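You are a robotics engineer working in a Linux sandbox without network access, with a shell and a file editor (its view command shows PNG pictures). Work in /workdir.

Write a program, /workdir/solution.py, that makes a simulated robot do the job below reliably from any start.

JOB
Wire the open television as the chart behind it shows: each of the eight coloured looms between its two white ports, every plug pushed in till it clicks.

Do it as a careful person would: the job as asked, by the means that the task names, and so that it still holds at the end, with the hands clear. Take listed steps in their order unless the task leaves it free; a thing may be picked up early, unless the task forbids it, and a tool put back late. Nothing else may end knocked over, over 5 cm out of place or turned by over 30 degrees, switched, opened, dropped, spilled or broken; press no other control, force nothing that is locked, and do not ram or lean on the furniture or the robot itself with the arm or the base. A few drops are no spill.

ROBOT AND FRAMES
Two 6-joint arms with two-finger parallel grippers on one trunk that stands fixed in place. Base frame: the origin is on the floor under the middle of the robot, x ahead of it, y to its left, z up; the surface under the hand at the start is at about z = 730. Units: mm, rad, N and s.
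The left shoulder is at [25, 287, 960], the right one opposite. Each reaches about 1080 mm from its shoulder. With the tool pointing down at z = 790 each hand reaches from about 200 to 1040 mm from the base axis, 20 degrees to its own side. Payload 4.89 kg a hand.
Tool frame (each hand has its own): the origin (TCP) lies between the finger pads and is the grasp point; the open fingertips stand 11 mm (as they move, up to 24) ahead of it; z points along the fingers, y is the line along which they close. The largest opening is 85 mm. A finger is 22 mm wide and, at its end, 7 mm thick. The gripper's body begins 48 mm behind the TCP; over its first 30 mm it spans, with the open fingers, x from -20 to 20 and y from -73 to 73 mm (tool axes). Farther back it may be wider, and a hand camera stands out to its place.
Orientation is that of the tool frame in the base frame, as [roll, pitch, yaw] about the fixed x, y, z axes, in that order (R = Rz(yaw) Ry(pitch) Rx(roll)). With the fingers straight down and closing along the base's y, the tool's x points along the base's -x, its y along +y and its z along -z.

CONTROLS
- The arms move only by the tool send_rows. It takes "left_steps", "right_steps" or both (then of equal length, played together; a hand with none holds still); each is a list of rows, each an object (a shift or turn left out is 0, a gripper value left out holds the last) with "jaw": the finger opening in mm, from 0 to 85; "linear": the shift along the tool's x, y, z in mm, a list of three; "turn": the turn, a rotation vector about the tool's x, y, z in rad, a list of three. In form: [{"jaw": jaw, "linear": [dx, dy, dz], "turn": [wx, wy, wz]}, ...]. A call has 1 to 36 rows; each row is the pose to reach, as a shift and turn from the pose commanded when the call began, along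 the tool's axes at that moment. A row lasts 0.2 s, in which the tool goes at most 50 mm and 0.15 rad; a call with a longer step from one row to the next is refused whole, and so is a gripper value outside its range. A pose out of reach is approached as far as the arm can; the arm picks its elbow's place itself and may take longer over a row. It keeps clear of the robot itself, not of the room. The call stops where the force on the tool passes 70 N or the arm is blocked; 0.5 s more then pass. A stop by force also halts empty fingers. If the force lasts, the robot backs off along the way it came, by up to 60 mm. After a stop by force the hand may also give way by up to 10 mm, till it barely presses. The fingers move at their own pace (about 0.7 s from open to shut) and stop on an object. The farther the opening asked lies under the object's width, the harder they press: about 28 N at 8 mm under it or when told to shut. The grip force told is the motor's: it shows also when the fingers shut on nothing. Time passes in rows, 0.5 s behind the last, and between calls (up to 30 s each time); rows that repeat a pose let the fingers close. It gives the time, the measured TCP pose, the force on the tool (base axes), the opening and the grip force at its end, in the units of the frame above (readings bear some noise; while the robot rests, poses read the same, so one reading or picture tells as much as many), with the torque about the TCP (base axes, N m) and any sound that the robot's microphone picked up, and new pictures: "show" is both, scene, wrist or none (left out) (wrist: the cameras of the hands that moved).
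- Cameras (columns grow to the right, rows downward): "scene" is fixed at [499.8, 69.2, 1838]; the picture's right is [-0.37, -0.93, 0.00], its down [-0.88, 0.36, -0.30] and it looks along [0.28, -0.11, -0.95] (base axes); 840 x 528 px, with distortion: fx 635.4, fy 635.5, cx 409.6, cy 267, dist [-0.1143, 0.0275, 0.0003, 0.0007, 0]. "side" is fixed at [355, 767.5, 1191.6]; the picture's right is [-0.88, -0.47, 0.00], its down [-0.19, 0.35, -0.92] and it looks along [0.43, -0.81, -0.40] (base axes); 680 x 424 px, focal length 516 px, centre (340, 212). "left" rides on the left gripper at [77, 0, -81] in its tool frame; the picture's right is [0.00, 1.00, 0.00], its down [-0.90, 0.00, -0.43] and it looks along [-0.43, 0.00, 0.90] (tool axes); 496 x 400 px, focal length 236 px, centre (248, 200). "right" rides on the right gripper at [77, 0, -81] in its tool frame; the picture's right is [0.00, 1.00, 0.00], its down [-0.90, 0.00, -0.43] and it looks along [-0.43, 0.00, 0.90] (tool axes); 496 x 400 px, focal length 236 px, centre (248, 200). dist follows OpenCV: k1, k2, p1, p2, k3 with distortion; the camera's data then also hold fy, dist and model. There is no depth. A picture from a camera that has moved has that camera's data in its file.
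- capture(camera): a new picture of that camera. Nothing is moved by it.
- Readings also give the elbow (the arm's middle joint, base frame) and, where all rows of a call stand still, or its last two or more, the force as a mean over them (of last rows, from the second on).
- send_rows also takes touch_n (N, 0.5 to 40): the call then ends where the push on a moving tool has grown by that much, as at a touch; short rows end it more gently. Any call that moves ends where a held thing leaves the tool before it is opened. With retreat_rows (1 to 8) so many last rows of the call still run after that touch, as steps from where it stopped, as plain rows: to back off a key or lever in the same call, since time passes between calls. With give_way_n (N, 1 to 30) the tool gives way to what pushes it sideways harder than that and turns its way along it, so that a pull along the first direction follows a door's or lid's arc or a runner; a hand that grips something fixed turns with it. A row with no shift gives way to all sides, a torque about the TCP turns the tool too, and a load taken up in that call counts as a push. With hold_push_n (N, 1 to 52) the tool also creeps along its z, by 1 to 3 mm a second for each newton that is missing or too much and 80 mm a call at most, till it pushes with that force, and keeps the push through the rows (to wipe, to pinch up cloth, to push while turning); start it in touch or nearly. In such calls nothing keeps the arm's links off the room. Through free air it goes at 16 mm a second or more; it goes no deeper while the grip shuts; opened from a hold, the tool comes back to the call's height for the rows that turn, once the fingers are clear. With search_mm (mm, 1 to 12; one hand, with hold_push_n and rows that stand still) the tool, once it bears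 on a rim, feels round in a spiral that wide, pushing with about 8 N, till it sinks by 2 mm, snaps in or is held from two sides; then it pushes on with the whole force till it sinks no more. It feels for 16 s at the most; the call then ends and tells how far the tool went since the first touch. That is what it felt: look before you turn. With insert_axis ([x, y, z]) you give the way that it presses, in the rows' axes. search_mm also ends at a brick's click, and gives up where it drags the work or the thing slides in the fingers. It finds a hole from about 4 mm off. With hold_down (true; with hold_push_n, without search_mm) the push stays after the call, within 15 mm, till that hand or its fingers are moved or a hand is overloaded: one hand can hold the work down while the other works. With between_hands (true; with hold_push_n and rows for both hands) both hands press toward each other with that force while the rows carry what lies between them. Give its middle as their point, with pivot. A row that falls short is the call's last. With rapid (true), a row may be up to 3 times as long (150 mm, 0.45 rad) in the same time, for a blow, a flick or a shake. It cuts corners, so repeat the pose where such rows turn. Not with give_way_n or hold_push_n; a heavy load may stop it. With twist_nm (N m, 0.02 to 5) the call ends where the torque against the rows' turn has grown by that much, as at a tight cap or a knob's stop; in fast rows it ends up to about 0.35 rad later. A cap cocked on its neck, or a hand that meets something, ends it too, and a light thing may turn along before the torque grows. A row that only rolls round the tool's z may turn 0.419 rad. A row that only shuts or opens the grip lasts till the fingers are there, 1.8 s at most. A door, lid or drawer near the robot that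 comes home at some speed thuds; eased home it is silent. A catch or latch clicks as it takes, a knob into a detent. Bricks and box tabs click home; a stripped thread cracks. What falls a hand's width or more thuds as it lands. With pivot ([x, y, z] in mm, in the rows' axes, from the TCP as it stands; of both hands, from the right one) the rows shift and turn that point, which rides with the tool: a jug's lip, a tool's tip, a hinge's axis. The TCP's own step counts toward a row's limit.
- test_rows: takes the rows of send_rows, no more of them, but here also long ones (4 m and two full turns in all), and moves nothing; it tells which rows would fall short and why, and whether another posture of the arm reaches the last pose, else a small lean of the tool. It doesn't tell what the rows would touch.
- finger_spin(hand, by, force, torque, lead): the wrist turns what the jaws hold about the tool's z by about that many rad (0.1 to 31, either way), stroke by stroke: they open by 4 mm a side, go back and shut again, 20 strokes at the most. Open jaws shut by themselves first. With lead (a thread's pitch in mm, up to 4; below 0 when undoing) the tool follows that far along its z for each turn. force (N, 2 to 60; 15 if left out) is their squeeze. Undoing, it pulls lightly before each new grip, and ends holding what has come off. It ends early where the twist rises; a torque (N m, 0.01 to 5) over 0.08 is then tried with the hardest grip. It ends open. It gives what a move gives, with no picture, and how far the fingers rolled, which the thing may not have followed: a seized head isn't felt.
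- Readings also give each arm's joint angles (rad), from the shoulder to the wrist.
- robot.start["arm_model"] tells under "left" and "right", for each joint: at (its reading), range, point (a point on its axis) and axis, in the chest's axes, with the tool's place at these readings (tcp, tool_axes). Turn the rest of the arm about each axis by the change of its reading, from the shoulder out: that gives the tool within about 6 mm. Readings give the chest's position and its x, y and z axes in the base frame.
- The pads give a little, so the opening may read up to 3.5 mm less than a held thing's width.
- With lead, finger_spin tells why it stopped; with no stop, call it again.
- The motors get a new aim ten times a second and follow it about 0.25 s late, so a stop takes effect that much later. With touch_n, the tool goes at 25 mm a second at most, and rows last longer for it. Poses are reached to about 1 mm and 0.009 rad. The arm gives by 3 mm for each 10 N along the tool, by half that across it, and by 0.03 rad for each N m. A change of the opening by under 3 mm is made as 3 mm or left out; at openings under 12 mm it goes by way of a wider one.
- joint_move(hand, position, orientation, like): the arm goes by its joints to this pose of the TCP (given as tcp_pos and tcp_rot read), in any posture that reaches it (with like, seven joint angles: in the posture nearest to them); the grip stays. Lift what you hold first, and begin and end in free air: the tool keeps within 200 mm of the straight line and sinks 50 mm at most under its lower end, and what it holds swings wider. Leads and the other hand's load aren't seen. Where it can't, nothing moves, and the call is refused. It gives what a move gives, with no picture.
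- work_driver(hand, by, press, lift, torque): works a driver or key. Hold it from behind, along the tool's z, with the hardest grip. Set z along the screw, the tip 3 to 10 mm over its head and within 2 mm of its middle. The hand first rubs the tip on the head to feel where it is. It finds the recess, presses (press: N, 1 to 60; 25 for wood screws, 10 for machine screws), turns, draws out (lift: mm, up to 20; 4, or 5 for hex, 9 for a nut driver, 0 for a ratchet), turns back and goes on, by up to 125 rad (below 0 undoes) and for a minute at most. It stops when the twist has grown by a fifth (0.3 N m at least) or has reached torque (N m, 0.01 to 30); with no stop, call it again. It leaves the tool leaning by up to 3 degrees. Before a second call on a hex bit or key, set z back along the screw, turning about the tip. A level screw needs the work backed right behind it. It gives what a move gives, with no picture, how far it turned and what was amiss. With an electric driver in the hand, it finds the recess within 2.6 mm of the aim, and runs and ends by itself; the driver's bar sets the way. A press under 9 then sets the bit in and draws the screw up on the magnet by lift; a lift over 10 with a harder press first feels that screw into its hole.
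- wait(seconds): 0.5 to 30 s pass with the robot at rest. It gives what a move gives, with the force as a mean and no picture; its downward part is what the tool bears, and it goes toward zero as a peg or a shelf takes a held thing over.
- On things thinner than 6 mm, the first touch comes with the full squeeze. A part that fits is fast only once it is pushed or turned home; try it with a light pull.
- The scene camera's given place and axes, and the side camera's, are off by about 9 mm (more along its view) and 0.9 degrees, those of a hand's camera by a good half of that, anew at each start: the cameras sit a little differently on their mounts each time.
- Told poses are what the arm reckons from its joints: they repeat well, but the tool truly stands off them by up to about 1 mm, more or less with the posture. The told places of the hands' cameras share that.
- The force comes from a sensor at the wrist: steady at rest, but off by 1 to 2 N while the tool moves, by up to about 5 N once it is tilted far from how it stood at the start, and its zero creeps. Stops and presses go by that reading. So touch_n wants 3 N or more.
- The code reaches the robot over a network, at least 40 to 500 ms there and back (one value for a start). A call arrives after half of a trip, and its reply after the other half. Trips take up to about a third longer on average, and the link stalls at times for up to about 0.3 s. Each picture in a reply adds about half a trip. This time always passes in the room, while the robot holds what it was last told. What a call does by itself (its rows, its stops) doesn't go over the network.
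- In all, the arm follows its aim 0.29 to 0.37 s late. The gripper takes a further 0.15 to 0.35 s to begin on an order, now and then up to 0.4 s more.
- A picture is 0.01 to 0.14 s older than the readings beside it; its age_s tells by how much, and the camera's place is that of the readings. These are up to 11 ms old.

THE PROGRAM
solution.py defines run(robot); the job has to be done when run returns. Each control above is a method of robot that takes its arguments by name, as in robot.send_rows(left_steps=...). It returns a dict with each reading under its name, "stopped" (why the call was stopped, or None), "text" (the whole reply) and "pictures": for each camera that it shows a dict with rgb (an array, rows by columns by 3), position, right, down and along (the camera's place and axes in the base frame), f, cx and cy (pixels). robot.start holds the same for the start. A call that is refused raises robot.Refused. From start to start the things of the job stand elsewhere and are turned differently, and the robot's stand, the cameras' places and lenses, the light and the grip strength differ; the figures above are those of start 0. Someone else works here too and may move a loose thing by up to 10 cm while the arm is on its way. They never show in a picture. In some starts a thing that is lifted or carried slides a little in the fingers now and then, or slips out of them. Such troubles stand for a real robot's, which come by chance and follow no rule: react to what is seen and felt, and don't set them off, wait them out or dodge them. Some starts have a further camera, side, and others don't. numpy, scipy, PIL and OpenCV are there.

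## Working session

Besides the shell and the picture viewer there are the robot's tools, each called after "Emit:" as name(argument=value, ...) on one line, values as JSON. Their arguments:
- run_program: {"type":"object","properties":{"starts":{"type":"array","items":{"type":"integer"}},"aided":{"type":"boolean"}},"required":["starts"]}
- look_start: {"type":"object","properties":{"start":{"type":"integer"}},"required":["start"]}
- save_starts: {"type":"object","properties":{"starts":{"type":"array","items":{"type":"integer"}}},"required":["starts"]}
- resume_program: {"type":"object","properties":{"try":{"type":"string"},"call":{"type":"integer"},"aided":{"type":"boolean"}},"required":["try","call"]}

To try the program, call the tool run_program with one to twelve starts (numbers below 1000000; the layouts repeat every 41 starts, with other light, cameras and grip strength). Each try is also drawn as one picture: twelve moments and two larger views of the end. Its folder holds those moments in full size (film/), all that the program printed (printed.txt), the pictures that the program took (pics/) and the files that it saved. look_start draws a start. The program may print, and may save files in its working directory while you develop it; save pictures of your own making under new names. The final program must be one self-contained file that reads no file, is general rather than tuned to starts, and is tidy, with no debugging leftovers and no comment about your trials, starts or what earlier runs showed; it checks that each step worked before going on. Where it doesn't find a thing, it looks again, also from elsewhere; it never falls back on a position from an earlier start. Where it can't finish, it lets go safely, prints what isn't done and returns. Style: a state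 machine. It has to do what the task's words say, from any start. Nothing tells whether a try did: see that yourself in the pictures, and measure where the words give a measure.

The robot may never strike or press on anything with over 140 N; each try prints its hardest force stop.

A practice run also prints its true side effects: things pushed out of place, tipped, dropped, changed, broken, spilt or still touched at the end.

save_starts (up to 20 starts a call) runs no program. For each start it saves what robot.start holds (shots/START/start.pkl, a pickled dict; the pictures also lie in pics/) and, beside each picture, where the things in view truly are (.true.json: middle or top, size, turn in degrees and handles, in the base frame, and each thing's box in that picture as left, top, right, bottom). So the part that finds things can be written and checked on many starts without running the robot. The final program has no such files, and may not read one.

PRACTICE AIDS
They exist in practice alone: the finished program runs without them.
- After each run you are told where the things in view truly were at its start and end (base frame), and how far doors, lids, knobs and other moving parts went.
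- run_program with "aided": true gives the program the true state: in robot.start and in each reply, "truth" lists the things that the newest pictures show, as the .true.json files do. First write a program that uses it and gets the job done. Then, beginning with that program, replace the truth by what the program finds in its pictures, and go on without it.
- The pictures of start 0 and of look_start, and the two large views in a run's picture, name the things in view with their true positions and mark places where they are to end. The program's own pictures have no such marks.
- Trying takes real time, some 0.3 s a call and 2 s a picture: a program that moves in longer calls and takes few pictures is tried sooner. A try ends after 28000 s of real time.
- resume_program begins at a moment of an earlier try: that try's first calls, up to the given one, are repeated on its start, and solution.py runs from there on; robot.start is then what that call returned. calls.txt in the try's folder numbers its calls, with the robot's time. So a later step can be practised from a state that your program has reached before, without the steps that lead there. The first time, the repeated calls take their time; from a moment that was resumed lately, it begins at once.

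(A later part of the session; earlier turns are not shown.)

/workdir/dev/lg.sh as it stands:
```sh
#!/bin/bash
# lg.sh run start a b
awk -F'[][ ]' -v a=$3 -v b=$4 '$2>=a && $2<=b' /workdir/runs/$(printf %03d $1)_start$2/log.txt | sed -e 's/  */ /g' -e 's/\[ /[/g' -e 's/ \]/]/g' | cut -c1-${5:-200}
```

```bash
cd /workdir/dev; cp -r parts parts_v9; ./mk.sh "STOP = lambda w, state: _N['t']>2400"; cat parts/p8.py
```

```text
# ---------------------------------------------------------------- planning

HOVER_SHORT, HOVER_HEIGHT = 12.0, 14.0
OVER_PLUGS, OVER_PARTS = 794.0, 816.0
HANG_BEHIND, LAY_DRAG = 80.0, 28.0
STRIP = -45.0
SHIFT_COST, TRANSFER_COST, NO_PROSPECT = 5.0, 3.0, 6.0


@dataclass
class Leg:
    """A stretch of a route, as frames of the piece that is held.  While the
    loom hangs free, the hand may tilt and turn as its arm needs."""
    frames: list
    hanging: bool = False


@dataclass
class Plan:
    """Carry a piece to a port, or, without a port, put it down elsewhere."""
    grip: Grip
    legs: list
    port: Port | None
    cost: float

    def tools(self, leg):
        hand = self.grip.hand
        return [hand.eased(self.grip.carrying(piece)) for piece in leg.frames]


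def hover(port):
    return shifted(port.seat(HOVER_SHORT), HOVER_HEIGHT * UP)


def at_height(piece, height):
    return frame((*piece[:2, 3], height), yaw_of(piece))


def sweep(start, goal, turn):
    """Frames from start to goal that turn by the given angle."""
    return [frame(start[:3, 3] + share * (goal - start)[:3, 3], yaw_of(start) + share * turn)
            for share in np.linspace(0, 1, int(abs(turn) / 0.7) + 2)]


def bending(anchor, piece):
    """The angle through which a cord turns from a seated plug to a piece."""
    chord = bearing_of((piece - anchor)[:2, 3] + 15 * heading(yaw_of(anchor))[:2])
    return wrap(chord - yaw_of(anchor) - np.pi) + wrap(yaw_of(piece) - chord)


def cord_needed(anchor, piece):
    """How much cord it takes from a seated plug's rear to that of a piece."""
    chord = apply(piece, (PLUG_REAR, 0, 0)) - apply(anchor, (PLUG_REAR, 0, 0))
    bends = wrap(bearing_of(chord) - np.array([yaw_of(anchor) + np.pi, yaw_of(piece)]))
    return norm(chord) + 5 * bends @ bends


def shortfall(distances, wanted):
    return float(np.maximum(1 - np.asarray(distances) / wanted, 0).max())


class Planner:
    """Finds the cheapest next step for one loom."""

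    def __init__(self, layout, loom, hands, failures=()):
        self.layout, self.loom, self.hands, self.failures = layout, loom, hands, failures
        self.anchor = next(iter(layout.seats(loom)), None)
        self.covers = list(layout.covers(loom).values())
        self.room, self.cord_room = layout.room(loom)
        self.obstacles = Obstacles(layout)
        self.lays_for, self.hardness, self.prospect = (
            lru_cache(None)(method) for method in (self.lays_for, self.hardness, self.prospect))

    def best(self, shifts_done=0, like=None):
        """With like, only grips by that grip's hand and near its piece count."""
        def usable(grips):
            grips = [grip for grip in grips if not like or distance(grip.piece, like.piece) < 30]
            for grip in grips:
                grip.cost += self.drawback(grip)
            return grips

        layout, plugs = self.layout, self.layout.loose(self.loom)
        hands = [like.hand] if like else self.hands
        grips = usable(grip for plug in plugs for grip in plug_grips(layout, plug, hands))
        plan = self.first_feasible(self.insertions(grips))
        surcharge = 2.0 * shifts_done
        if plan is None or plan.cost > TRANSFER_COST + surcharge:
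            plan = self.first_feasible(self.transfers(grips, TRANSFER_COST + surcharge), plan)
        if plan is None or plan.cost > SHIFT_COST + surcharge:
            grips += usable(grip for plug in plugs for grip in end_grips(layout, plug, hands))
            grips += usable(cord_grips(layout, self.loom, hands))
            plan = self.first_feasible(self.shifts(grips, SHIFT_COST + surcharge), plan)
        return plan

    def drawback(self, grip):
        """The cost of a grip that failed before, or that would draw most of
        the loom through under another."""
        failed = sum(0.6 + (norm(difference(old.tool, grip.tool) * (1, 1, 1, 60, 60, 60)) < 8)
                     for old in self.failures
                     if old.loom is grip.loom and distance(old.piece, grip.piece) < 15)
        under = sum(1 - min(1, norm((point - grip.piece[:3, 3])[:2]) / self.loom.span)
                    for point in self.covers)
        return 2.0 * failed + 2.5 * under

    def first_feasible(self, options, rival=None):
        """Options are a cost, a grip, a port and a function for the legs."""
        for cost, grip, port, legs in sorted(options, key=lambda option: option[0])[:400]:
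            if cost >= (rival.cost if rival else np.inf):
                break
            plan = Plan(grip, legs(), port, cost)
            if self.feasible(plan):
                return plan
        return rival

    def feasible(self, plan):
        """Whether the arm can follow without unwinding or meeting anything."""
        grip, hand = plan.grip, plan.grip.hand
        tools = [shifted(grip.tool, 10 * UP)]
        for leg in plan.legs:
            for tool in plan.tools(leg):
                turn = hand.coordinates(tool)[3] - hand.coordinates(tools[-1])[3]
                if not hand.reaches(tool, -70 if leg.hanging else 0):
                    return False
                if abs(turn) > 2.2 and not leg.hanging:
                    return False
                tools.append(tool)
        return Obstacles(self.layout, grip.plug).passes(hand, tools, grip.width)

    def insertions(self, grips):
        for grip, port in itertools.product(grips, self.layout.open_ports(self.loom)):
            places = port.seat(1.5), port.seat(HOVER_SHORT)
            cost = grip.cost + max(self.obstacles.cost(grip.hand, grip.carrying(place),
                                                       grip.width + RELEASE_PLAY)
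                                   for place in places)
            if not grip.hand.reaches(grip.carrying(hover(port))) or cost == np.inf:
                continue
            if norm(difference(port.seat(2), grip.piece)[:3] / (4.5, 2, 2)) < 1:
                yield cost - 2, grip, port, list
            elif self.anchor is not None:
                turn = bending(self.anchor, port.seat()) - bending(self.anchor, grip.piece)
                for extra, height, loop in ((0, OVER_PLUGS, 0), (0.2, OVER_PARTS, 0),
                                            (4, OVER_PARTS, -2 * np.pi * np.sign(turn))):
                    yield (cost + extra, grip, port,
                           partial(self.lead, grip, hover(port), turn + loop, height))
            else:
                cost += 4.0 * (max(map(self.hardness, self.loom.ports)) - self.hardness(port))
                for extra, end in self.lays_for(port):
                    yield cost + extra, grip, port, partial(self.lay, grip, end, hover(port))

    def hardness(self, port):
        """The cost of the easiest grip that serves a port.  The harder port
        is best done first, while the loom is free to lie anywhere."""
        def serves(hand, lean, ahead):
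            tool = port.seat(1.5) @ finger_place(self.loom, lean, ahead, 0)
            return self.obstacles.cost(hand, tool, self.loom.width + RELEASE_PLAY) < np.inf

        return min((LEANS[lean] for hand, lean, ahead
                    in itertools.product(self.hands, LEANS, (False, True))
                    if serves(hand, lean, ahead)), default=0)

    def prospect(self, x, y, yaw):
        """What it would cost to plug in the second plug from this place."""
        plug = Plug(self.loom, frame((x, y, floor_height(x, y) + PLUG_HALF), yaw), 1.0)
        planner = Planner(self.layout.supposing(plug), self.loom, self.hands)
        grips = list(plug_grips(planner.layout, plug, self.hands))
        plan = planner.first_feasible(planner.insertions(grips))
        return min(plan.cost, NO_PROSPECT - 1) if plan else NO_PROSPECT

    def transfers(self, grips, cost):
        """Lay a free loom on the pan, where either hand can take it."""
        if self.anchor is not None:
            return
        for x, y, yaw in itertools.product((-60, -35), np.arange(-180, 181, 30),
                                           (LEFTWARD, RIGHTWARD)):
            goal = frame((x, y, PAN + PLUG_HALF + 1), yaw)
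            extra = (self.landing_cost(goal, 0.97 * self.loom.span)
                     + self.resting_cost(goal) + 0.002 * abs(y))
            for grip in grips if extra < 3 else ():
                if grip.hand.reaches(grip.carrying(goal)):
                    legs = partial(self.lay, grip, shifted(goal, 15 * UP), goal)
                    yield cost + extra + grip.cost, grip, None, legs

    def overturning(self, grip, rolls):
        """A transfer in which the loom is rolled over while it hangs."""
        transfers = sorted(self.transfers([grip], 0), key=lambda option: option[0])
        for (cost, _, _, legs), roll in itertools.product(transfers, rolls):
            lift, travel, down = legs()
            frames = [shifted(piece, 18 * UP) @ frame(roll=roll) for piece in down.frames]
            plan = Plan(grip, [lift, Leg(travel.frames + frames[:1], True), Leg(frames)],
                        None, cost)
            if all(map(grip.hand.reaches, map(grip.carrying, frames))) and self.feasible(plan):
                return plan
        return None

    def shifts(self, grips, cost):
        """Draw a piece a short way, to where its plug will lie free."""
        for grip in sorted(grips, key=lambda grip: grip.cost)[:8]:
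            for extra, goal in self.resting_places(grip, grip.piece, (35, 60, 90, 120))[:12]:
                turn = wrap(yaw_of(goal) - yaw_of(grip.piece))
                height = max(grip.piece[2, 3], goal[2, 3]) + 22
                legs = partial(self.lead, grip, goal, turn, height)
                yield cost + extra + grip.cost, grip, None, legs

    def resting_places(self, grip, start, ways):
        """Where a held piece could be put down, with costs, cheapest first."""
        places = []
        ends = [inv(grip.piece) @ plug.frame for plug in self.layout.loose(self.loom)]
        end = min(ends, key=lambda end: norm(end[:2, 3]), default=frame((30, 0, 0)))
        if grip.plug or norm(end[:2, 3]) > 0.6 * self.loom.span:
            end = np.eye(4)
        rest = (PLUG_HALF if grip.plug else CORD / 2) + 1.5
        for way, angle, turn in itertools.product(ways, np.arange(0, 6.2, 0.52),
                                                  (0, 0.6, -0.6, 1.2, -1.2)):
            x, y, _ = start[:3, 3] + way * heading(angle)
            goal = frame((x, y, floor_height(x, y) + rest), yaw_of(start) + turn)
            backward = max(0.0, -np.cos(angle - yaw_of(start)))
            cost = (self.resting_cost(goal @ end) + 0.5 * self.resting_cost(goal) + 0.8 * abs(turn)
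                    + way * (0.004 + 0.02 * backward) + 2 * (goal[2, 3] < start[2, 3] - 25))
            if self.anchor is not None:
                slack = 1 - cord_needed(self.anchor, goal) / grip.tether
                if slack < 0.07 or distance(goal @ end, self.anchor) < 0.3 * self.loom.span:
                    continue
                port, = self.layout.open_ports(self.loom)
                cost += 0.6 * abs(bending(self.anchor, port.seat()) - bending(self.anchor, goal))
                cost += 2.5 * slack * bool(grip.plug)
            if self.room[self.layout.cells(goal[:3, 3])] > 12:
                places.append((cost, goal))
        places.sort(key=lambda place: place[0])
        return self.looking_ahead(places, end) if self.anchor is not None else places

    def looking_ahead(self, places, end):
        """Add to the costs of resting places that of going on from there."""
        weighed, least = [], np.inf
        for rank, (cost, goal) in enumerate(places):
            if rank < 25 and cost < least:
                plug = goal @ end
                cost += self.prospect(*np.round(plug[:2, 3]), round(yaw_of(plug), 1))
                least = min(least, cost)
            else:
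                cost += NO_PROSPECT
            weighed.append((cost, goal))
        return sorted(weighed, key=lambda place: place[0])

    def resting_cost(self, plug):
        """How badly a plug would lie here for being taken up again."""
        x, y, _ = plug[:3, 3]
        cells = self.layout.cells(apply(plug, [(-12, 0, 0), (4, 0, 0)]))
        half = self.loom.width / 2
        remote = 0 if within(PAN_AREA, x, y) else max(0, abs(y) - 350) + max(0, x - 60)
        return (5 * shortfall(self.room[cells], half + 25) + 0.03 * remote
                + 2.5 * shortfall(self.cord_room[cells], half + 12))

    def landing_cost(self, end, length, turn=0.0):
        """How well a loom lands that is laid in a line behind this frame, if
        its far plug comes to rest that far behind.  A turn of the near plug
        swings the far one aside."""
        def behind(length, aside=0.0):
            return end @ frame((-length, aside, 0))

        touch = behind(0.97 * self.loom.span + LAY_DRAG)
        if not within(PAN_AREA, *touch[:2, 3], -5):
            return np.inf
        line = self.layout.cells([behind(way)[:3, 3] for way in np.arange(30, length, 8)])
        near_plug = self.layout.cells([behind(length - way, 8 * turn)[:3, 3]
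                                       for way in (25, 35, 45)])
        landings = [behind(length + along, 12 * turn - 3 + aside) @ frame(yaw=np.pi + turn / 4)
                    for along in (-5, 5) for aside in (-6, 6)]
        return (max(map(self.resting_cost, landings))
                + 5 * shortfall(self.room[self.layout.cells(touch[:3, 3])], 20)
                + 1.5 * shortfall(self.room[line], 8)
                + 0.8 * shortfall(self.cord_room[near_plug], 6))

    def lays_for(self, port):
        """The best frames at which to end laying a loom toward a port.  The
        turn into the port bends the cord, which draws the far plug nearer."""
        options, span = [], self.loom.span
        for turn, short, beyond in itertools.product(
                np.arange(-1.75, 1.76, 0.07), (24, 36, 48), (0, 25)):
            end = frame(port.seat(short)[:3, 3] + 22 * UP, port.inward + turn)
            end = end @ frame((beyond, 0, 0))
            x, y, _ = apply(inv(end), port.seat()[:3, 3])
            chord = span * (1 - 0.075 * turn ** 2)
            length = min(np.sqrt(chord ** 2 - y ** 2) - x, span)
            cost = 0.25 * abs(turn) + 0.008 * (short - 24) + 0.02 * beyond
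            options.append((cost + self.landing_cost(end, length, turn), end))
        return sorted(options, key=lambda option: option[0])[:8]

    def lead(self, grip, goal, turn, height):
        """A low route for an end whose loom stays on the floor."""
        across = sweep(at_height(grip.piece, height), at_height(goal, height), turn)
        return [Leg([shifted(grip.piece, 12 * UP), *across, goal])]

    def lay(self, grip, end, goal):
        """Peel the loom off the floor, carry it hanging over the strip, and
        lay it down in a line behind the end frame."""
        span, start = self.loom.span, grip.piece
        drop = span - 28
        others = [plug for plug in self.layout.loose(self.loom) if plug is not grip.plug]
        tail = (others[0].frame if others else start @ frame((-span, 0, 0)))[:3, 3]
        stretch = norm((start[:3, 3] - tail)[:2])
        way = heading(bearing_of(start[:3, 3] - tail))

        def arc(foot, way, yaw, length, share):
            reach = length - (length - HANG_BEHIND) * share ** 2
            return frame(foot + reach * way + drop * share * UP, yaw)

        lift = [shifted(start, 12 * UP)]
        lift += [arc(tail, way, yaw_of(start), max(stretch, HANG_BEHIND), share)
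                 for share in (0.35, 0.7, 1)]
        foot = end @ frame((-0.97 * span - LAY_DRAG, 0, 0))
        foot = at_height(foot, PAN + PLUG_HALF)[:3, 3]
        down = [arc(foot, end[:3, 0], yaw_of(end), 0.97 * span + LAY_DRAG, share)
                for share in (1.1, 0.85, 0.6, 0.35)]
        height = OVER_PARTS + drop
        hub = frame((STRIP, np.clip(start[1, 3], -230, 230), height), yaw_of(start))
        travel = [at_height(lift[-1], height), hub, at_height(down[0], height)]
        turn = wrap(yaw_of(goal) - yaw_of(end))
        finish = sweep(end, at_height(goal, end[2, 3]), turn) + [goal]
        return [Leg(lift, True), Leg(travel, True), Leg(down + finish)]
```

Emit:
run_program(starts=[195,202,179,199,203,166,197,185,168,180,189,192], aided=true)

```text
start 195: the program ran to its end; ended at 1089 s after 447 calls; force stops 0; side effects: none; picture: runs/032_start195/film.png
truly, at the start (base frame, mm): red loom middle [904.0, 300.0, 733.0]; red plug middle [866.0, 387.0, 735.0], turned 19.0 degrees; red plug middle [952.0, 219.0, 735.0], turned -147.0 degrees; orange loom middle [913.0, -422.0, 732.0]; orange plug middle [820.0, -414.0, 735.0], turned 85.0 degrees; orange plug middle [1007.0, -430.0, 735.0], turned -95.0 degrees; pink loom middle [810.0, 227.0, 734.0]; pink plug middle [733.0, 282.0, 735.0], turned 52.0 degrees; pink plug middle [889.0, 176.0, 735.0], turned -121.0 degrees; brown loom middle [840.0, 335.0, 732.0]; brown plug middle [765.0, 297.0, 735.0], turned 117.0 degrees; brown plug middle [916.0, 374.0, 735.0], turned -63.0 degrees; blue loom middle [949.0, -343.0, 732.0]; blue plug middle [862.0, -307.0, 735.0], turned 71.0 degrees; blue plug middle [1033.0, -385.0, 735.0], turned -120.0 degrees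; green loom middle [794.0, 238.0, 732.0]
truly, at the end (base frame, mm): red loom middle [955.0, -55.0, 766.0]; red plug middle [941.0, 14.0, 773.0], turned 0.0 degrees; red plug middle [941.0, -134.0, 773.0], turned -180.0 degrees; orange loom middle [914.0, -54.0, 767.0]; orange plug middle [903.0, -134.0, 774.0], turned 180.0 degrees; orange plug middle [899.0, 14.0, 773.0], turned 0.0 degrees; pink loom middle [824.0, -33.0, 766.0]; pink plug middle [859.0, 14.0, 774.0], turned 0.0 degrees; pink plug middle [743.0, -25.0, 773.0], turned 90.0 degrees; brown loom middle [790.0, 104.0, 768.0]; brown plug middle [837.0, 85.0, 773.0], turned -90.0 degrees; brown plug middle [743.0, 122.0, 773.0], turned 91.0 degrees; blue loom middle [817.0, -85.0, 767.0]; blue plug middle [743.0, -102.0, 773.0], turned 90.0 degrees; blue plug middle [865.0, -134.0, 774.0], turned 180.0 degrees; green loom middle [789.0, -68.0, 768.0]
seated 16 sim 1089s real 1332s cpu 66s 143:shift(red) 271:shift(brown) 402:INSERT>ALIGN(blue)

start 202: the program ran to its end; ended at 1415 s after 508 calls; force stops 0; side effects: none; picture: runs/032_start202/film.png
truly, at the start (base frame, mm): red loom middle [780.0, 184.0, 732.0]; red plug middle [686.0, 181.0, 735.0], turned 91.0 degrees; red plug middle [874.0, 186.0, 735.0], turned -89.0 degrees; orange loom middle [877.0, -493.0, 732.0]; orange plug middle [792.0, -451.0, 735.0], turned 64.0 degrees; orange plug middle [962.0, -533.0, 735.0], turned -116.0 degrees; pink loom middle [791.0, 354.0, 732.0]; pink plug middle [710.0, 305.0, 735.0], turned 121.0 degrees; pink plug middle [872.0, 402.0, 735.0], turned -59.0 degrees; brown loom middle [904.0, 402.0, 734.0]; brown plug middle [821.0, 381.0, 735.0], turned 109.0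 degrees; brown plug middle [981.0, 436.0, 735.0], turned -71.0 degrees; blue loom middle [857.0, -341.0, 732.0]; blue plug middle [763.0, -330.0, 735.0], turned 83.0 degrees; blue plug middle [950.0, -352.0, 735.0], turned -97.0 degrees; green loom middle [906.0, 241.0, 732.0]
truly, at the end (base frame, mm): red loom middle [955.0, -54.0, 766.0]; red plug middle [941.0, -134.0, 774.0], turned 180.0 degrees; red plug middle [941.0, 14.0, 773.0], turned 0.0 degrees; orange loom middle [913.0, -54.0, 767.0]; orange plug middle [903.0, -134.0, 774.0], turned 180.0 degrees; orange plug middle [899.0, 14.0, 774.0], turned 0.0 degrees; pink loom middle [825.0, -31.0, 768.0]; pink plug middle [859.0, 14.0, 774.0], turned 0.0 degrees; pink plug middle [743.0, -25.0, 773.0], turned 90.0 degrees; brown loom middle [778.0, 105.0, 769.0]; brown plug middle [743.0, 122.0, 773.0], turned 90.0 degrees; brown plug middle [836.0, 85.0, 773.0], turned -92.0 degrees; blue loom middle [817.0, -84.0, 767.0]; blue plug middle [865.0, -134.0, 774.0], turned -180.0 degrees; blue plug middle [743.0, -102.0, 773.0], turned 90.0 degrees; green loom middle [792.0, -68.0, 765.0]
seated 16 sim 1415s real 1638s cpu 77s 46:shift(red) 69:shift(red) 166:INSERT>ALIGN(green) 174:PLAN>SURVEY(green) 186:INSPECT>SURVEY(purple) 200:shift(purple) 298:INSERT>ALIGN(brown) 397:INSERT>ALIGN(pink)

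start 179: the program ran to its end; ended at 1194 s after 503 calls; force stops 0; side effects: none; picture: runs/032_start179/film.png
truly, at the start (base frame, mm): red loom middle [952.0, 135.0, 732.0]; red plug middle [858.0, 125.0, 735.0], turned 96.0 degrees; red plug middle [1045.0, 145.0, 735.0], turned -84.0 degrees; orange loom middle [774.0, -532.0, 732.0]; orange plug middle [683.0, -555.0, 735.0], turned 105.0 degrees; orange plug middle [865.0, -507.0, 735.0], turned -75.0 degrees; pink loom middle [830.0, 215.0, 733.0]; pink plug middle [740.0, 190.0, 737.0], turned 105.0 degrees; pink plug middle [921.0, 242.0, 735.0], turned -74.0 degrees; brown loom middle [795.0, 366.0, 732.0]; brown plug middle [729.0, 314.0, 735.0], turned 128.0 degrees; brown plug middle [862.0, 417.0, 735.0], turned -52.0 degrees; blue loom middle [945.0, -378.0, 732.0]; blue plug middle [852.0, -393.0, 735.0], turned 99.0 degrees; blue plug middle [1038.0, -363.0, 735.0], turned -81.0 degrees; green loom middle [806.0, 184.0, 732.0]
truly, at the end (base frame, mm): red loom middle [956.0, -105.0, 767.0]; red plug middle [941.0, -36.0, 774.0], turned 0.0 degrees; red plug middle [941.0, -184.0, 773.0], turned 180.0 degrees; orange loom middle [913.0, -104.0, 767.0]; orange plug middle [899.0, -36.0, 773.0], turned 0.0 degrees; orange plug middle [903.0, -184.0, 773.0], turned 180.0 degrees; pink loom middle [824.0, -83.0, 766.0]; pink plug middle [743.0, -75.0, 773.0], turned 90.0 degrees; pink plug middle [859.0, -36.0, 774.0], turned 0.0 degrees; brown loom middle [791.0, 59.0, 768.0]; brown plug middle [743.0, 72.0, 773.0], turned 90.0 degrees; brown plug middle [837.0, 35.0, 774.0], turned -90.0 degrees; blue loom middle [818.0, -135.0, 768.0]; blue plug middle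 [865.0, -184.0, 774.0], turned 179.0 degrees; blue plug middle [743.0, -152.0, 773.0], turned 90.0 degrees; green loom middle [792.0, -118.0, 767.0]
seated 16 sim 1194s real 1429s cpu 103s 47:GRASP>SURVEY(red) 60:INSPECT>SURVEY(red) 74:shift(red) 141:CARRY>PUT_DOWN(red) 169:shift(red)

start 199: the program ran to its end; ended at 995 s after 435 calls; force stops 0; side effects: none; picture: runs/032_start199/film.png
truly, at the start (base frame, mm): red loom middle [851.0, 209.0, 733.0]; red plug middle [761.0, 181.0, 738.0], turned 107.0 degrees; red plug middle [941.0, 237.0, 735.0], turned -72.0 degrees; orange loom middle [898.0, -448.0, 732.0]; orange plug middle [804.0, -452.0, 735.0], turned 92.0 degrees; orange plug middle [992.0, -444.0, 735.0], turned -88.0 degrees; pink loom middle [891.0, 311.0, 732.0]; pink plug middle [797.0, 319.0, 735.0], turned 85.0 degrees; pink plug middle [985.0, 304.0, 735.0], turned -95.0 degrees; brown loom middle [744.0, 371.0, 732.0]; brown plug middle [666.0, 338.0, 735.0], turned 113.0 degrees; brown plug middle [822.0, 404.0, 735.0], turned -67.0 degrees; blue loom middle [803.0, -360.0, 732.0]; blue plug middle [709.0, -363.0, 735.0], turned 87.0 degrees; blue plug middle [897.0, -373.0, 735.0], turned -93.0 degrees; green loom middle [811.0, 172.0, 732.0]
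truly, at the end (base frame, mm): red loom middle [904.0, -54.0, 767.0]; red plug middle [891.0, -134.0, 773.0], turned 180.0 degrees; red plug middle [891.0, 14.0, 774.0], turned 1.0 degrees; orange loom middle [864.0, -54.0, 767.0]; orange plug middle [853.0, -134.0, 774.0], turned 180.0 degrees; orange plug middle [849.0, 14.0, 773.0], turned 0.0 degrees; pink loom middle [775.0, -31.0, 767.0]; pink plug middle [693.0, -25.0, 773.0], turned 90.0 degrees; pink plug middle [809.0, 14.0, 773.0], turned 1.0 degrees; brown loom middle [745.0, 123.0, 767.0]; brown plug middle [693.0, 122.0, 774.0], turned 90.0 degrees; brown plug middle [787.0, 85.0, 773.0], turned -90.0 degrees; blue loom middle [774.0, -88.0, 767.0]; blue plug middle [693.0, -102.0, 773.0], turned 91.0 degrees; blue plug middle [815.0, -134.0, 774.0], turned -180.0 degrees; green loom middle [740.0, -68.0, 766.0]
seated 16 sim 995s real 1229s cpu 91s 92:GRASP>SURVEY(green) 107:shift(green)

start 203: the program ran to its end; ended at 1144 s after 432 calls; force stops 0; side effects: none; picture: runs/032_start203/film.png
truly, at the start (base frame, mm): red loom middle [753.0, 218.0, 734.0]; red plug middle [669.0, 260.0, 735.0], turned 64.0 degrees; red plug middle [837.0, 177.0, 735.0], turned -113.0 degrees; orange loom middle [799.0, -489.0, 732.0]; orange plug middle [705.0, -491.0, 735.0], turned 91.0 degrees; orange plug middle [893.0, -487.0, 735.0], turned -89.0 degrees; pink loom middle [702.0, 337.0, 734.0]; pink plug middle [630.0, 395.0, 735.0], turned 57.0 degrees; pink plug middle [767.0, 267.0, 735.0], turned -142.0 degrees; brown loom middle [776.0, 327.0, 732.0]; brown plug middle [708.0, 277.0, 735.0], turned 131.0 degrees; brown plug middle [848.0, 370.0, 735.0], turned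 -60.0 degrees; blue loom middle [743.0, -372.0, 732.0]; blue plug middle [649.0, -367.0, 735.0], turned 87.0 degrees; blue plug middle [837.0, -378.0, 735.0], turned -93.0 degrees; green loom middle [877.0, 233.0, 732.0]
truly, at the end (base frame, mm): red loom middle [905.0, -54.0, 766.0]; red plug middle [891.0, 14.0, 773.0], turned 0.0 degrees; red plug middle [891.0, -134.0, 773.0], turned 180.0 degrees; orange loom middle [863.0, -54.0, 767.0]; orange plug middle [849.0, 14.0, 773.0], turned 0.0 degrees; orange plug middle [853.0, -134.0, 774.0], turned -179.0 degrees; pink loom middle [775.0, -31.0, 768.0]; pink plug middle [693.0, -25.0, 773.0], turned 90.0 degrees; pink plug middle [809.0, 14.0, 773.0], turned 0.0 degrees; brown loom middle [740.0, 108.0, 768.0]; brown plug middle [787.0, 85.0, 773.0], turned -90.0 degrees; brown plug middle [693.0, 122.0, 773.0], turned 90.0 degrees; blue loom middle [767.0, -85.0, 767.0]; blue plug middle [693.0, -102.0, 773.0], turned 90.0 degrees; blue plug middle [815.0, -134.0, 774.0], turned 180.0 degrees; green loom middle [742.0, -67.0, 765.0]
seated 16 sim 1143s real 1362s cpu 76s 248:shift(brown) 280:shift(yellow)

start 166: the program ran to its end; ended at 998 s after 445 calls; force stops 0; side effects: none; picture: runs/032_start166/film.png
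truly, at the start (base frame, mm): red loom middle [837.0, 204.0, 732.0]; red plug middle [743.0, 214.0, 735.0], turned 83.0 degrees; red plug middle [930.0, 192.0, 735.0], turned -97.0 degrees; orange loom middle [883.0, -441.0, 732.0]; orange plug middle [790.0, -452.0, 735.0], turned 97.0 degrees; orange plug middle [977.0, -429.0, 735.0], turned -83.0 degrees; pink loom middle [720.0, 316.0, 732.0]; pink plug middle [629.0, 293.0, 735.0], turned 105.0 degrees; pink plug middle [811.0, 340.0, 735.0], turned -75.0 degrees; brown loom middle [882.0, 395.0, 732.0]; brown plug middle [799.0, 405.0, 735.0], turned 83.0 degrees; brown plug middle [966.0, 385.0, 735.0], turned -97.0 degrees; blue loom middle [732.0, -355.0, 732.0]; blue plug middle [639.0, -337.0, 735.0], turned 79.0 degrees; blue plug middle [824.0, -373.0, 735.0], turned -101.0 degrees; green loom middle [859.0, 278.0, 732.0]
truly, at the end (base frame, mm): red loom middle [905.0, -54.0, 766.0]; red plug middle [891.0, 14.0, 774.0], turned 0.0 degrees; red plug middle [891.0, -134.0, 773.0], turned 180.0 degrees; orange loom middle [864.0, -54.0, 767.0]; orange plug middle [853.0, -134.0, 773.0], turned 180.0 degrees; orange plug middle [849.0, 14.0, 773.0], turned 0.0 degrees; pink loom middle [775.0, -31.0, 768.0]; pink plug middle [693.0, -25.0, 773.0], turned 90.0 degrees; pink plug middle [809.0, 14.0, 773.0], turned 0.0 degrees; brown loom middle [745.0, 123.0, 767.0]; brown plug middle [693.0, 122.0, 774.0], turned 90.0 degrees; brown plug middle [787.0, 85.0, 773.0], turned -90.0 degrees; blue loom middle [767.0, -85.0, 767.0]; blue plug middle [815.0, -134.0, 773.0], turned 180.0 degrees; blue plug middle [693.0, -102.0, 773.0], turned 90.0 degrees; green loom middle [742.0, -67.0, 766.0]
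seated 16 sim 998s real 1257s cpu 82s 81:INSPECT>SURVEY(purple) 85:INSPECT>SURVEY(purple) 98:shift(purple) 140:shift(purple) 208:INSPECT>SURVEY(yellow)

start 197: the program ran to its end; ended at 1272 s after 557 calls; force stops 0; side effects: none; picture: runs/032_start197/film.png
truly, at the start (base frame, mm): red loom middle [855.0, 224.0, 734.0]; red plug middle [762.0, 207.0, 735.0], turned 99.0 degrees; red plug middle [947.0, 240.0, 735.0], turned -81.0 degrees; orange loom middle [913.0, -476.0, 732.0]; orange plug middle [826.0, -440.0, 735.0], turned 68.0 degrees; orange plug middle [1000.0, -511.0, 735.0], turned -112.0 degrees; pink loom middle [721.0, 258.0, 737.0]; pink plug middle [635.0, 222.0, 735.0], turned 112.0 degrees; pink plug middle [808.0, 294.0, 735.0], turned -67.0 degrees; brown loom middle [797.0, 410.0, 732.0]; brown plug middle [723.0, 451.0, 735.0], turned 61.0 degrees; brown plug middle [871.0, 369.0, 735.0], turned -119.0 degrees; blue loom middle [851.0, -363.0, 732.0]; blue plug middle [769.0, -317.0, 735.0], turned 61.0 degrees; blue plug middle [933.0, -409.0, 735.0], turned -119.0 degrees; green loom middle [868.0, 229.0, 732.0]
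truly, at the end (base frame, mm): red loom middle [905.0, -54.0, 767.0]; red plug middle [891.0, 14.0, 773.0], turned 0.0 degrees; red plug middle [891.0, -134.0, 773.0], turned 180.0 degrees; orange loom middle [865.0, -54.0, 767.0]; orange plug middle [853.0, -134.0, 774.0], turned 180.0 degrees; orange plug middle [849.0, 14.0, 774.0], turned 0.0 degrees; pink loom middle [774.0, -29.0, 767.0]; pink plug middle [809.0, 14.0, 773.0], turned 0.0 degrees; pink plug middle [693.0, -25.0, 773.0], turned 90.0 degrees; brown loom middle [733.0, 75.0, 771.0]; brown plug middle [787.0, 84.0, 773.0], turned -85.0 degrees; brown plug middle [693.0, 122.0, 773.0], turned 88.0 degrees; blue loom middle [768.0, -85.0, 772.0]; blue plug middle [693.0, -102.0, 773.0], turned 90.0 degrees; blue plug middle [815.0, -134.0, 774.0], turned 180.0 degrees; green loom middle [748.0, -51.0, 772.0]
seated 16 sim 1272s real 1663s cpu 113s 207:shift(purple) 266:CARRY>PUT_DOWN(brown) 282:CARRY>PUT_DOWN(brown) 299:CARRY>PUT_DOWN(brown) 317:VERIFY>SURVEY(brown) 340:PLAN>SURVEY(green) 360:CARRY>PUT_DOWN(brown) 376:CARRY>PUT_DOWN(brown) 468:INSERT>ALIGN(orange)

start 185: the program ran to its end; ended at 1013 s after 410 calls; force stops 0; side effects: none; picture: runs/032_start185/film.png
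truly, at the start (base frame, mm): red loom middle [789.0, 207.0, 732.0]; red plug middle [699.0, 180.0, 735.0], turned 106.0 degrees; red plug middle [879.0, 233.0, 735.0], turned -74.0 degrees; orange loom middle [758.0, -470.0, 732.0]; orange plug middle [669.0, -499.0, 735.0], turned 108.0 degrees; orange plug middle [847.0, -440.0, 735.0], turned -72.0 degrees; pink loom middle [857.0, 235.0, 733.0]; pink plug middle [785.0, 175.0, 735.0], turned 127.0 degrees; pink plug middle [935.0, 289.0, 735.0], turned -53.0 degrees; brown loom middle [770.0, 392.0, 732.0]; brown plug middle [685.0, 396.0, 735.0], turned 87.0 degrees; brown plug middle [854.0, 387.0, 735.0], turned -93.0 degrees; blue loom middle [844.0, -347.0, 732.0]; blue plug middle [751.0, -334.0, 735.0], turned 82.0 degrees; blue plug middle [938.0, -360.0, 735.0], turned -98.0 degrees; green loom middle [862.0, 304.0, 732.0]
truly, at the end (base frame, mm): red loom middle [904.0, -54.0, 766.0]; red plug middle [891.0, -134.0, 773.0], turned 180.0 degrees; red plug middle [891.0, 14.0, 773.0], turned 0.0 degrees; orange loom middle [863.0, -54.0, 767.0]; orange plug middle [849.0, 14.0, 773.0], turned 0.0 degrees; orange plug middle [853.0, -134.0, 774.0], turned -180.0 degrees; pink loom middle [775.0, -34.0, 769.0]; pink plug middle [809.0, 14.0, 773.0], turned 0.0 degrees; pink plug middle [693.0, -25.0, 773.0], turned 90.0 degrees; brown loom middle [745.0, 123.0, 767.0]; brown plug middle [693.0, 122.0, 773.0], turned 90.0 degrees; brown plug middle [787.0, 85.0, 773.0], turned -90.0 degrees; blue loom middle [767.0, -85.0, 767.0]; blue plug middle [693.0, -102.0, 773.0], turned 89.0 degrees; blue plug middle [815.0, -134.0, 773.0], turned 180.0 degrees; green loom middle [741.0, -68.0, 765.0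]
seated 16 sim 1013s real 1256s cpu 95s 276:INSERT>ALIGN(red)

start 168: the program ran to its end; ended at 988 s after 414 calls; force stops 0; side effects: none; picture: runs/032_start168/film.png
truly, at the start (base frame, mm): red loom middle [849.0, 212.0, 734.0]; red plug middle [758.0, 238.0, 735.0], turned 73.0 degrees; red plug middle [940.0, 190.0, 735.0], turned -102.0 degrees; orange loom middle [887.0, -455.0, 732.0]; orange plug middle [793.0, -459.0, 735.0], turned 93.0 degrees; orange plug middle [982.0, -451.0, 735.0], turned -87.0 degrees; pink loom middle [770.0, 285.0, 732.0]; pink plug middle [676.0, 284.0, 735.0], turned 91.0 degrees; pink plug middle [864.0, 287.0, 735.0], turned -89.0 degrees; brown loom middle [846.0, 339.0, 732.0]; brown plug middle [762.0, 344.0, 735.0], turned 86.0 degrees; brown plug middle [930.0, 333.0, 735.0], turned -94.0 degrees; blue loom middle [750.0, -315.0, 732.0]; blue plug middle [656.0, -305.0, 735.0], turned 84.0 degrees; blue plug middle [843.0, -325.0, 735.0], turned -96.0 degrees; green loom middle [839.0, 203.0, 732.0]
truly, at the end (base frame, mm): red loom middle [904.0, -54.0, 766.0]; red plug middle [891.0, 14.0, 773.0], turned 0.0 degrees; red plug middle [891.0, -134.0, 773.0], turned 180.0 degrees; orange loom middle [864.0, -54.0, 766.0]; orange plug middle [853.0, -134.0, 773.0], turned 180.0 degrees; orange plug middle [849.0, 14.0, 773.0], turned 0.0 degrees; pink loom middle [775.0, -31.0, 767.0]; pink plug middle [693.0, -25.0, 773.0], turned 89.0 degrees; pink plug middle [809.0, 14.0, 773.0], turned 1.0 degrees; brown loom middle [744.0, 122.0, 767.0]; brown plug middle [693.0, 122.0, 774.0], turned 90.0 degrees; brown plug middle [787.0, 85.0, 773.0], turned -90.0 degrees; blue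 loom middle [767.0, -85.0, 766.0]; blue plug middle [693.0, -102.0, 773.0], turned 90.0 degrees; blue plug middle [815.0, -134.0, 773.0], turned 180.0 degrees; green loom middle [743.0, -67.0, 765.0]
seated 16 sim 988s real 1262s cpu 66s 188:INSERT>ALIGN(purple) 325:INSERT>ALIGN(orange)

start 180: the program ran to its end; ended at 1093 s after 433 calls; force stops 0; side effects: none; picture: runs/032_start180/film.png
truly, at the start (base frame, mm): red loom middle [895.0, 192.0, 732.0]; red plug middle [803.0, 211.0, 735.0], turned 79.0 degrees; red plug middle [988.0, 173.0, 735.0], turned -101.0 degrees; orange loom middle [788.0, -340.0, 733.0]; orange plug middle [698.0, -369.0, 735.0], turned 109.0 degrees; orange plug middle [877.0, -310.0, 735.0], turned -71.0 degrees; pink loom middle [757.0, 259.0, 734.0]; pink plug middle [671.0, 219.0, 735.0], turned 113.0 degrees; pink plug middle [841.0, 301.0, 735.0], turned -63.0 degrees; brown loom middle [761.0, 382.0, 732.0]; brown plug middle [681.0, 408.0, 735.0], turned 72.0 degrees; brown plug middle [842.0, 356.0, 735.0], turned -108.0 degrees; blue loom middle [907.0, -342.0, 734.0]; blue plug middle [816.0, -366.0, 735.0], turned 106.0 degrees; blue plug middle [998.0, -319.0, 735.0], turned -75.0 degrees; green loom middle [806.0, 274.0, 732.0]
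truly, at the end (base frame, mm): red loom middle [904.0, -54.0, 767.0]; red plug middle [891.0, 14.0, 774.0], turned 0.0 degrees; red plug middle [891.0, -134.0, 773.0], turned -180.0 degrees; orange loom middle [864.0, -54.0, 767.0]; orange plug middle [853.0, -134.0, 774.0], turned 180.0 degrees; orange plug middle [849.0, 14.0, 773.0], turned 0.0 degrees; pink loom middle [774.0, -33.0, 766.0]; pink plug middle [809.0, 14.0, 773.0], turned 1.0 degrees; pink plug middle [693.0, -25.0, 773.0], turned 89.0 degrees; brown loom middle [739.0, 104.0, 768.0]; brown plug middle [693.0, 122.0, 773.0], turned 90.0 degrees; brown plug middle [787.0, 85.0, 773.0], turned -90.0 degrees; blue loom middle [767.0, -85.0, 767.0]; blue plug middle [815.0, -134.0, 773.0], turned 180.0 degrees; blue plug middle [693.0, -102.0, 773.0], turned 90.0 degrees; green loom middle [741.0, -68.0, 767.0]
seated 16 sim 1092s real 1328s cpu 90s 135:CARRY>PUT_DOWN(yellow) 355:shift(brown)

start 189: the program ran to its end; ended at 1201 s after 449 calls; force stops 0; side effects: none; picture: runs/032_start189/film.png
truly, at the start (base frame, mm): red loom middle [870.0, 205.0, 732.0]; red plug middle [776.0, 197.0, 735.0], turned 95.0 degrees; red plug middle [963.0, 213.0, 735.0], turned -85.0 degrees; orange loom middle [760.0, -466.0, 732.0]; orange plug middle [669.0, -445.0, 735.0], turned 77.0 degrees; orange plug middle [852.0, -486.0, 735.0], turned -103.0 degrees; pink loom middle [887.0, 292.0, 732.0]; pink plug middle [793.0, 292.0, 735.0], turned 90.0 degrees; pink plug middle [981.0, 291.0, 735.0], turned -90.0 degrees; brown loom middle [819.0, 398.0, 732.0]; brown plug middle [744.0, 437.0, 735.0], turned 63.0 degrees; brown plug middle [894.0, 359.0, 735.0], turned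 -117.0 degrees; blue loom middle [843.0, -354.0, 732.0]; blue plug middle [749.0, -363.0, 735.0], turned 93.0 degrees; blue plug middle [937.0, -342.0, 735.0], turned -83.0 degrees; green loom middle [792.0, 254.0, 732.0]
truly, at the end (base frame, mm): red loom middle [905.0, -54.0, 766.0]; red plug middle [891.0, 14.0, 774.0], turned 0.0 degrees; red plug middle [891.0, -134.0, 773.0], turned -180.0 degrees; orange loom middle [865.0, -54.0, 767.0]; orange plug middle [853.0, -134.0, 774.0], turned 180.0 degrees; orange plug middle [849.0, 14.0, 774.0], turned 0.0 degrees; pink loom middle [775.0, -32.0, 768.0]; pink plug middle [693.0, -25.0, 773.0], turned 90.0 degrees; pink plug middle [809.0, 14.0, 774.0], turned 1.0 degrees; brown loom middle [744.0, 123.0, 767.0]; brown plug middle [693.0, 122.0, 773.0], turned 90.0 degrees; brown plug middle [787.0, 85.0, 773.0], turned -91.0 degrees; blue loom middle [767.0, -85.0, 767.0]; blue plug middle [693.0, -102.0, 773.0], turned 89.0 degrees; blue plug middle [815.0, -134.0, 774.0], turned 180.0 degrees; green loom middle [741.0, -68.0, 766.0]
seated 16 sim 1200s real 1403s cpu 89s 91:shift(purple) 134:shift(purple) 184:PLAN>SURVEY(brown)

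start 192: the program ran to its end; ended at 977 s after 419 calls; force stops 0; side effects: none; picture: runs/032_start192/film.png
truly, at the start (base frame, mm): red loom middle [786.0, 104.0, 732.0]; red plug middle [694.0, 122.0, 735.0], turned 79.0 degrees; red plug middle [879.0, 86.0, 735.0], turned -101.0 degrees; orange loom middle [845.0, -579.0, 732.0]; orange plug middle [753.0, -562.0, 735.0], turned 80.0 degrees; orange plug middle [938.0, -596.0, 735.0], turned -100.0 degrees; pink loom middle [790.0, 185.0, 734.0]; pink plug middle [719.0, 247.0, 735.0], turned 50.0 degrees; pink plug middle [858.0, 121.0, 735.0], turned -134.0 degrees; brown loom middle [932.0, 292.0, 732.0]; brown plug middle [847.0, 293.0, 735.0], turned 89.0 degrees; brown plug middle [1016.0, 290.0, 735.0], turned -91.0 degrees; blue loom middle [807.0, -430.0, 732.0]; blue plug middle [715.0, -453.0, 735.0], turned 104.0 degrees; blue plug middle [898.0, -407.0, 735.0], turned -76.0 degrees; green loom middle [853.0, 177.0, 732.0]
truly, at the end (base frame, mm): red loom middle [905.0, -154.0, 766.0]; red plug middle [891.0, -86.0, 773.0], turned 0.0 degrees; red plug middle [891.0, -234.0, 773.0], turned 180.0 degrees; orange loom middle [864.0, -154.0, 766.0]; orange plug middle [853.0, -234.0, 773.0], turned 180.0 degrees; orange plug middle [849.0, -86.0, 773.0], turned 0.0 degrees; pink loom middle [774.0, -133.0, 766.0]; pink plug middle [809.0, -86.0, 773.0], turned 1.0 degrees; pink plug middle [693.0, -125.0, 773.0], turned 90.0 degrees; brown loom middle [739.0, 4.0, 768.0]; brown plug middle [693.0, 22.0, 773.0], turned 90.0 degrees; brown plug middle [787.0, -15.0, 774.0], turned -90.0 degrees; blue loom middle [767.0, -185.0, 767.0]; blue plug middle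 [815.0, -234.0, 774.0], turned 180.0 degrees; blue plug middle [693.0, -202.0, 773.0], turned 90.0 degrees; green loom middle [739.0, -169.0, 768.0]
seated 16 sim 977s real 1192s cpu 60s 208:shift(brown)
```

```bash
cd /workdir/dev; ./lg.sh 032 197 245 400 200
```

```text
awk: fatal: cannot open file `/workdir/runs/026_start197/log.txt' for reading: No such file or directory
```

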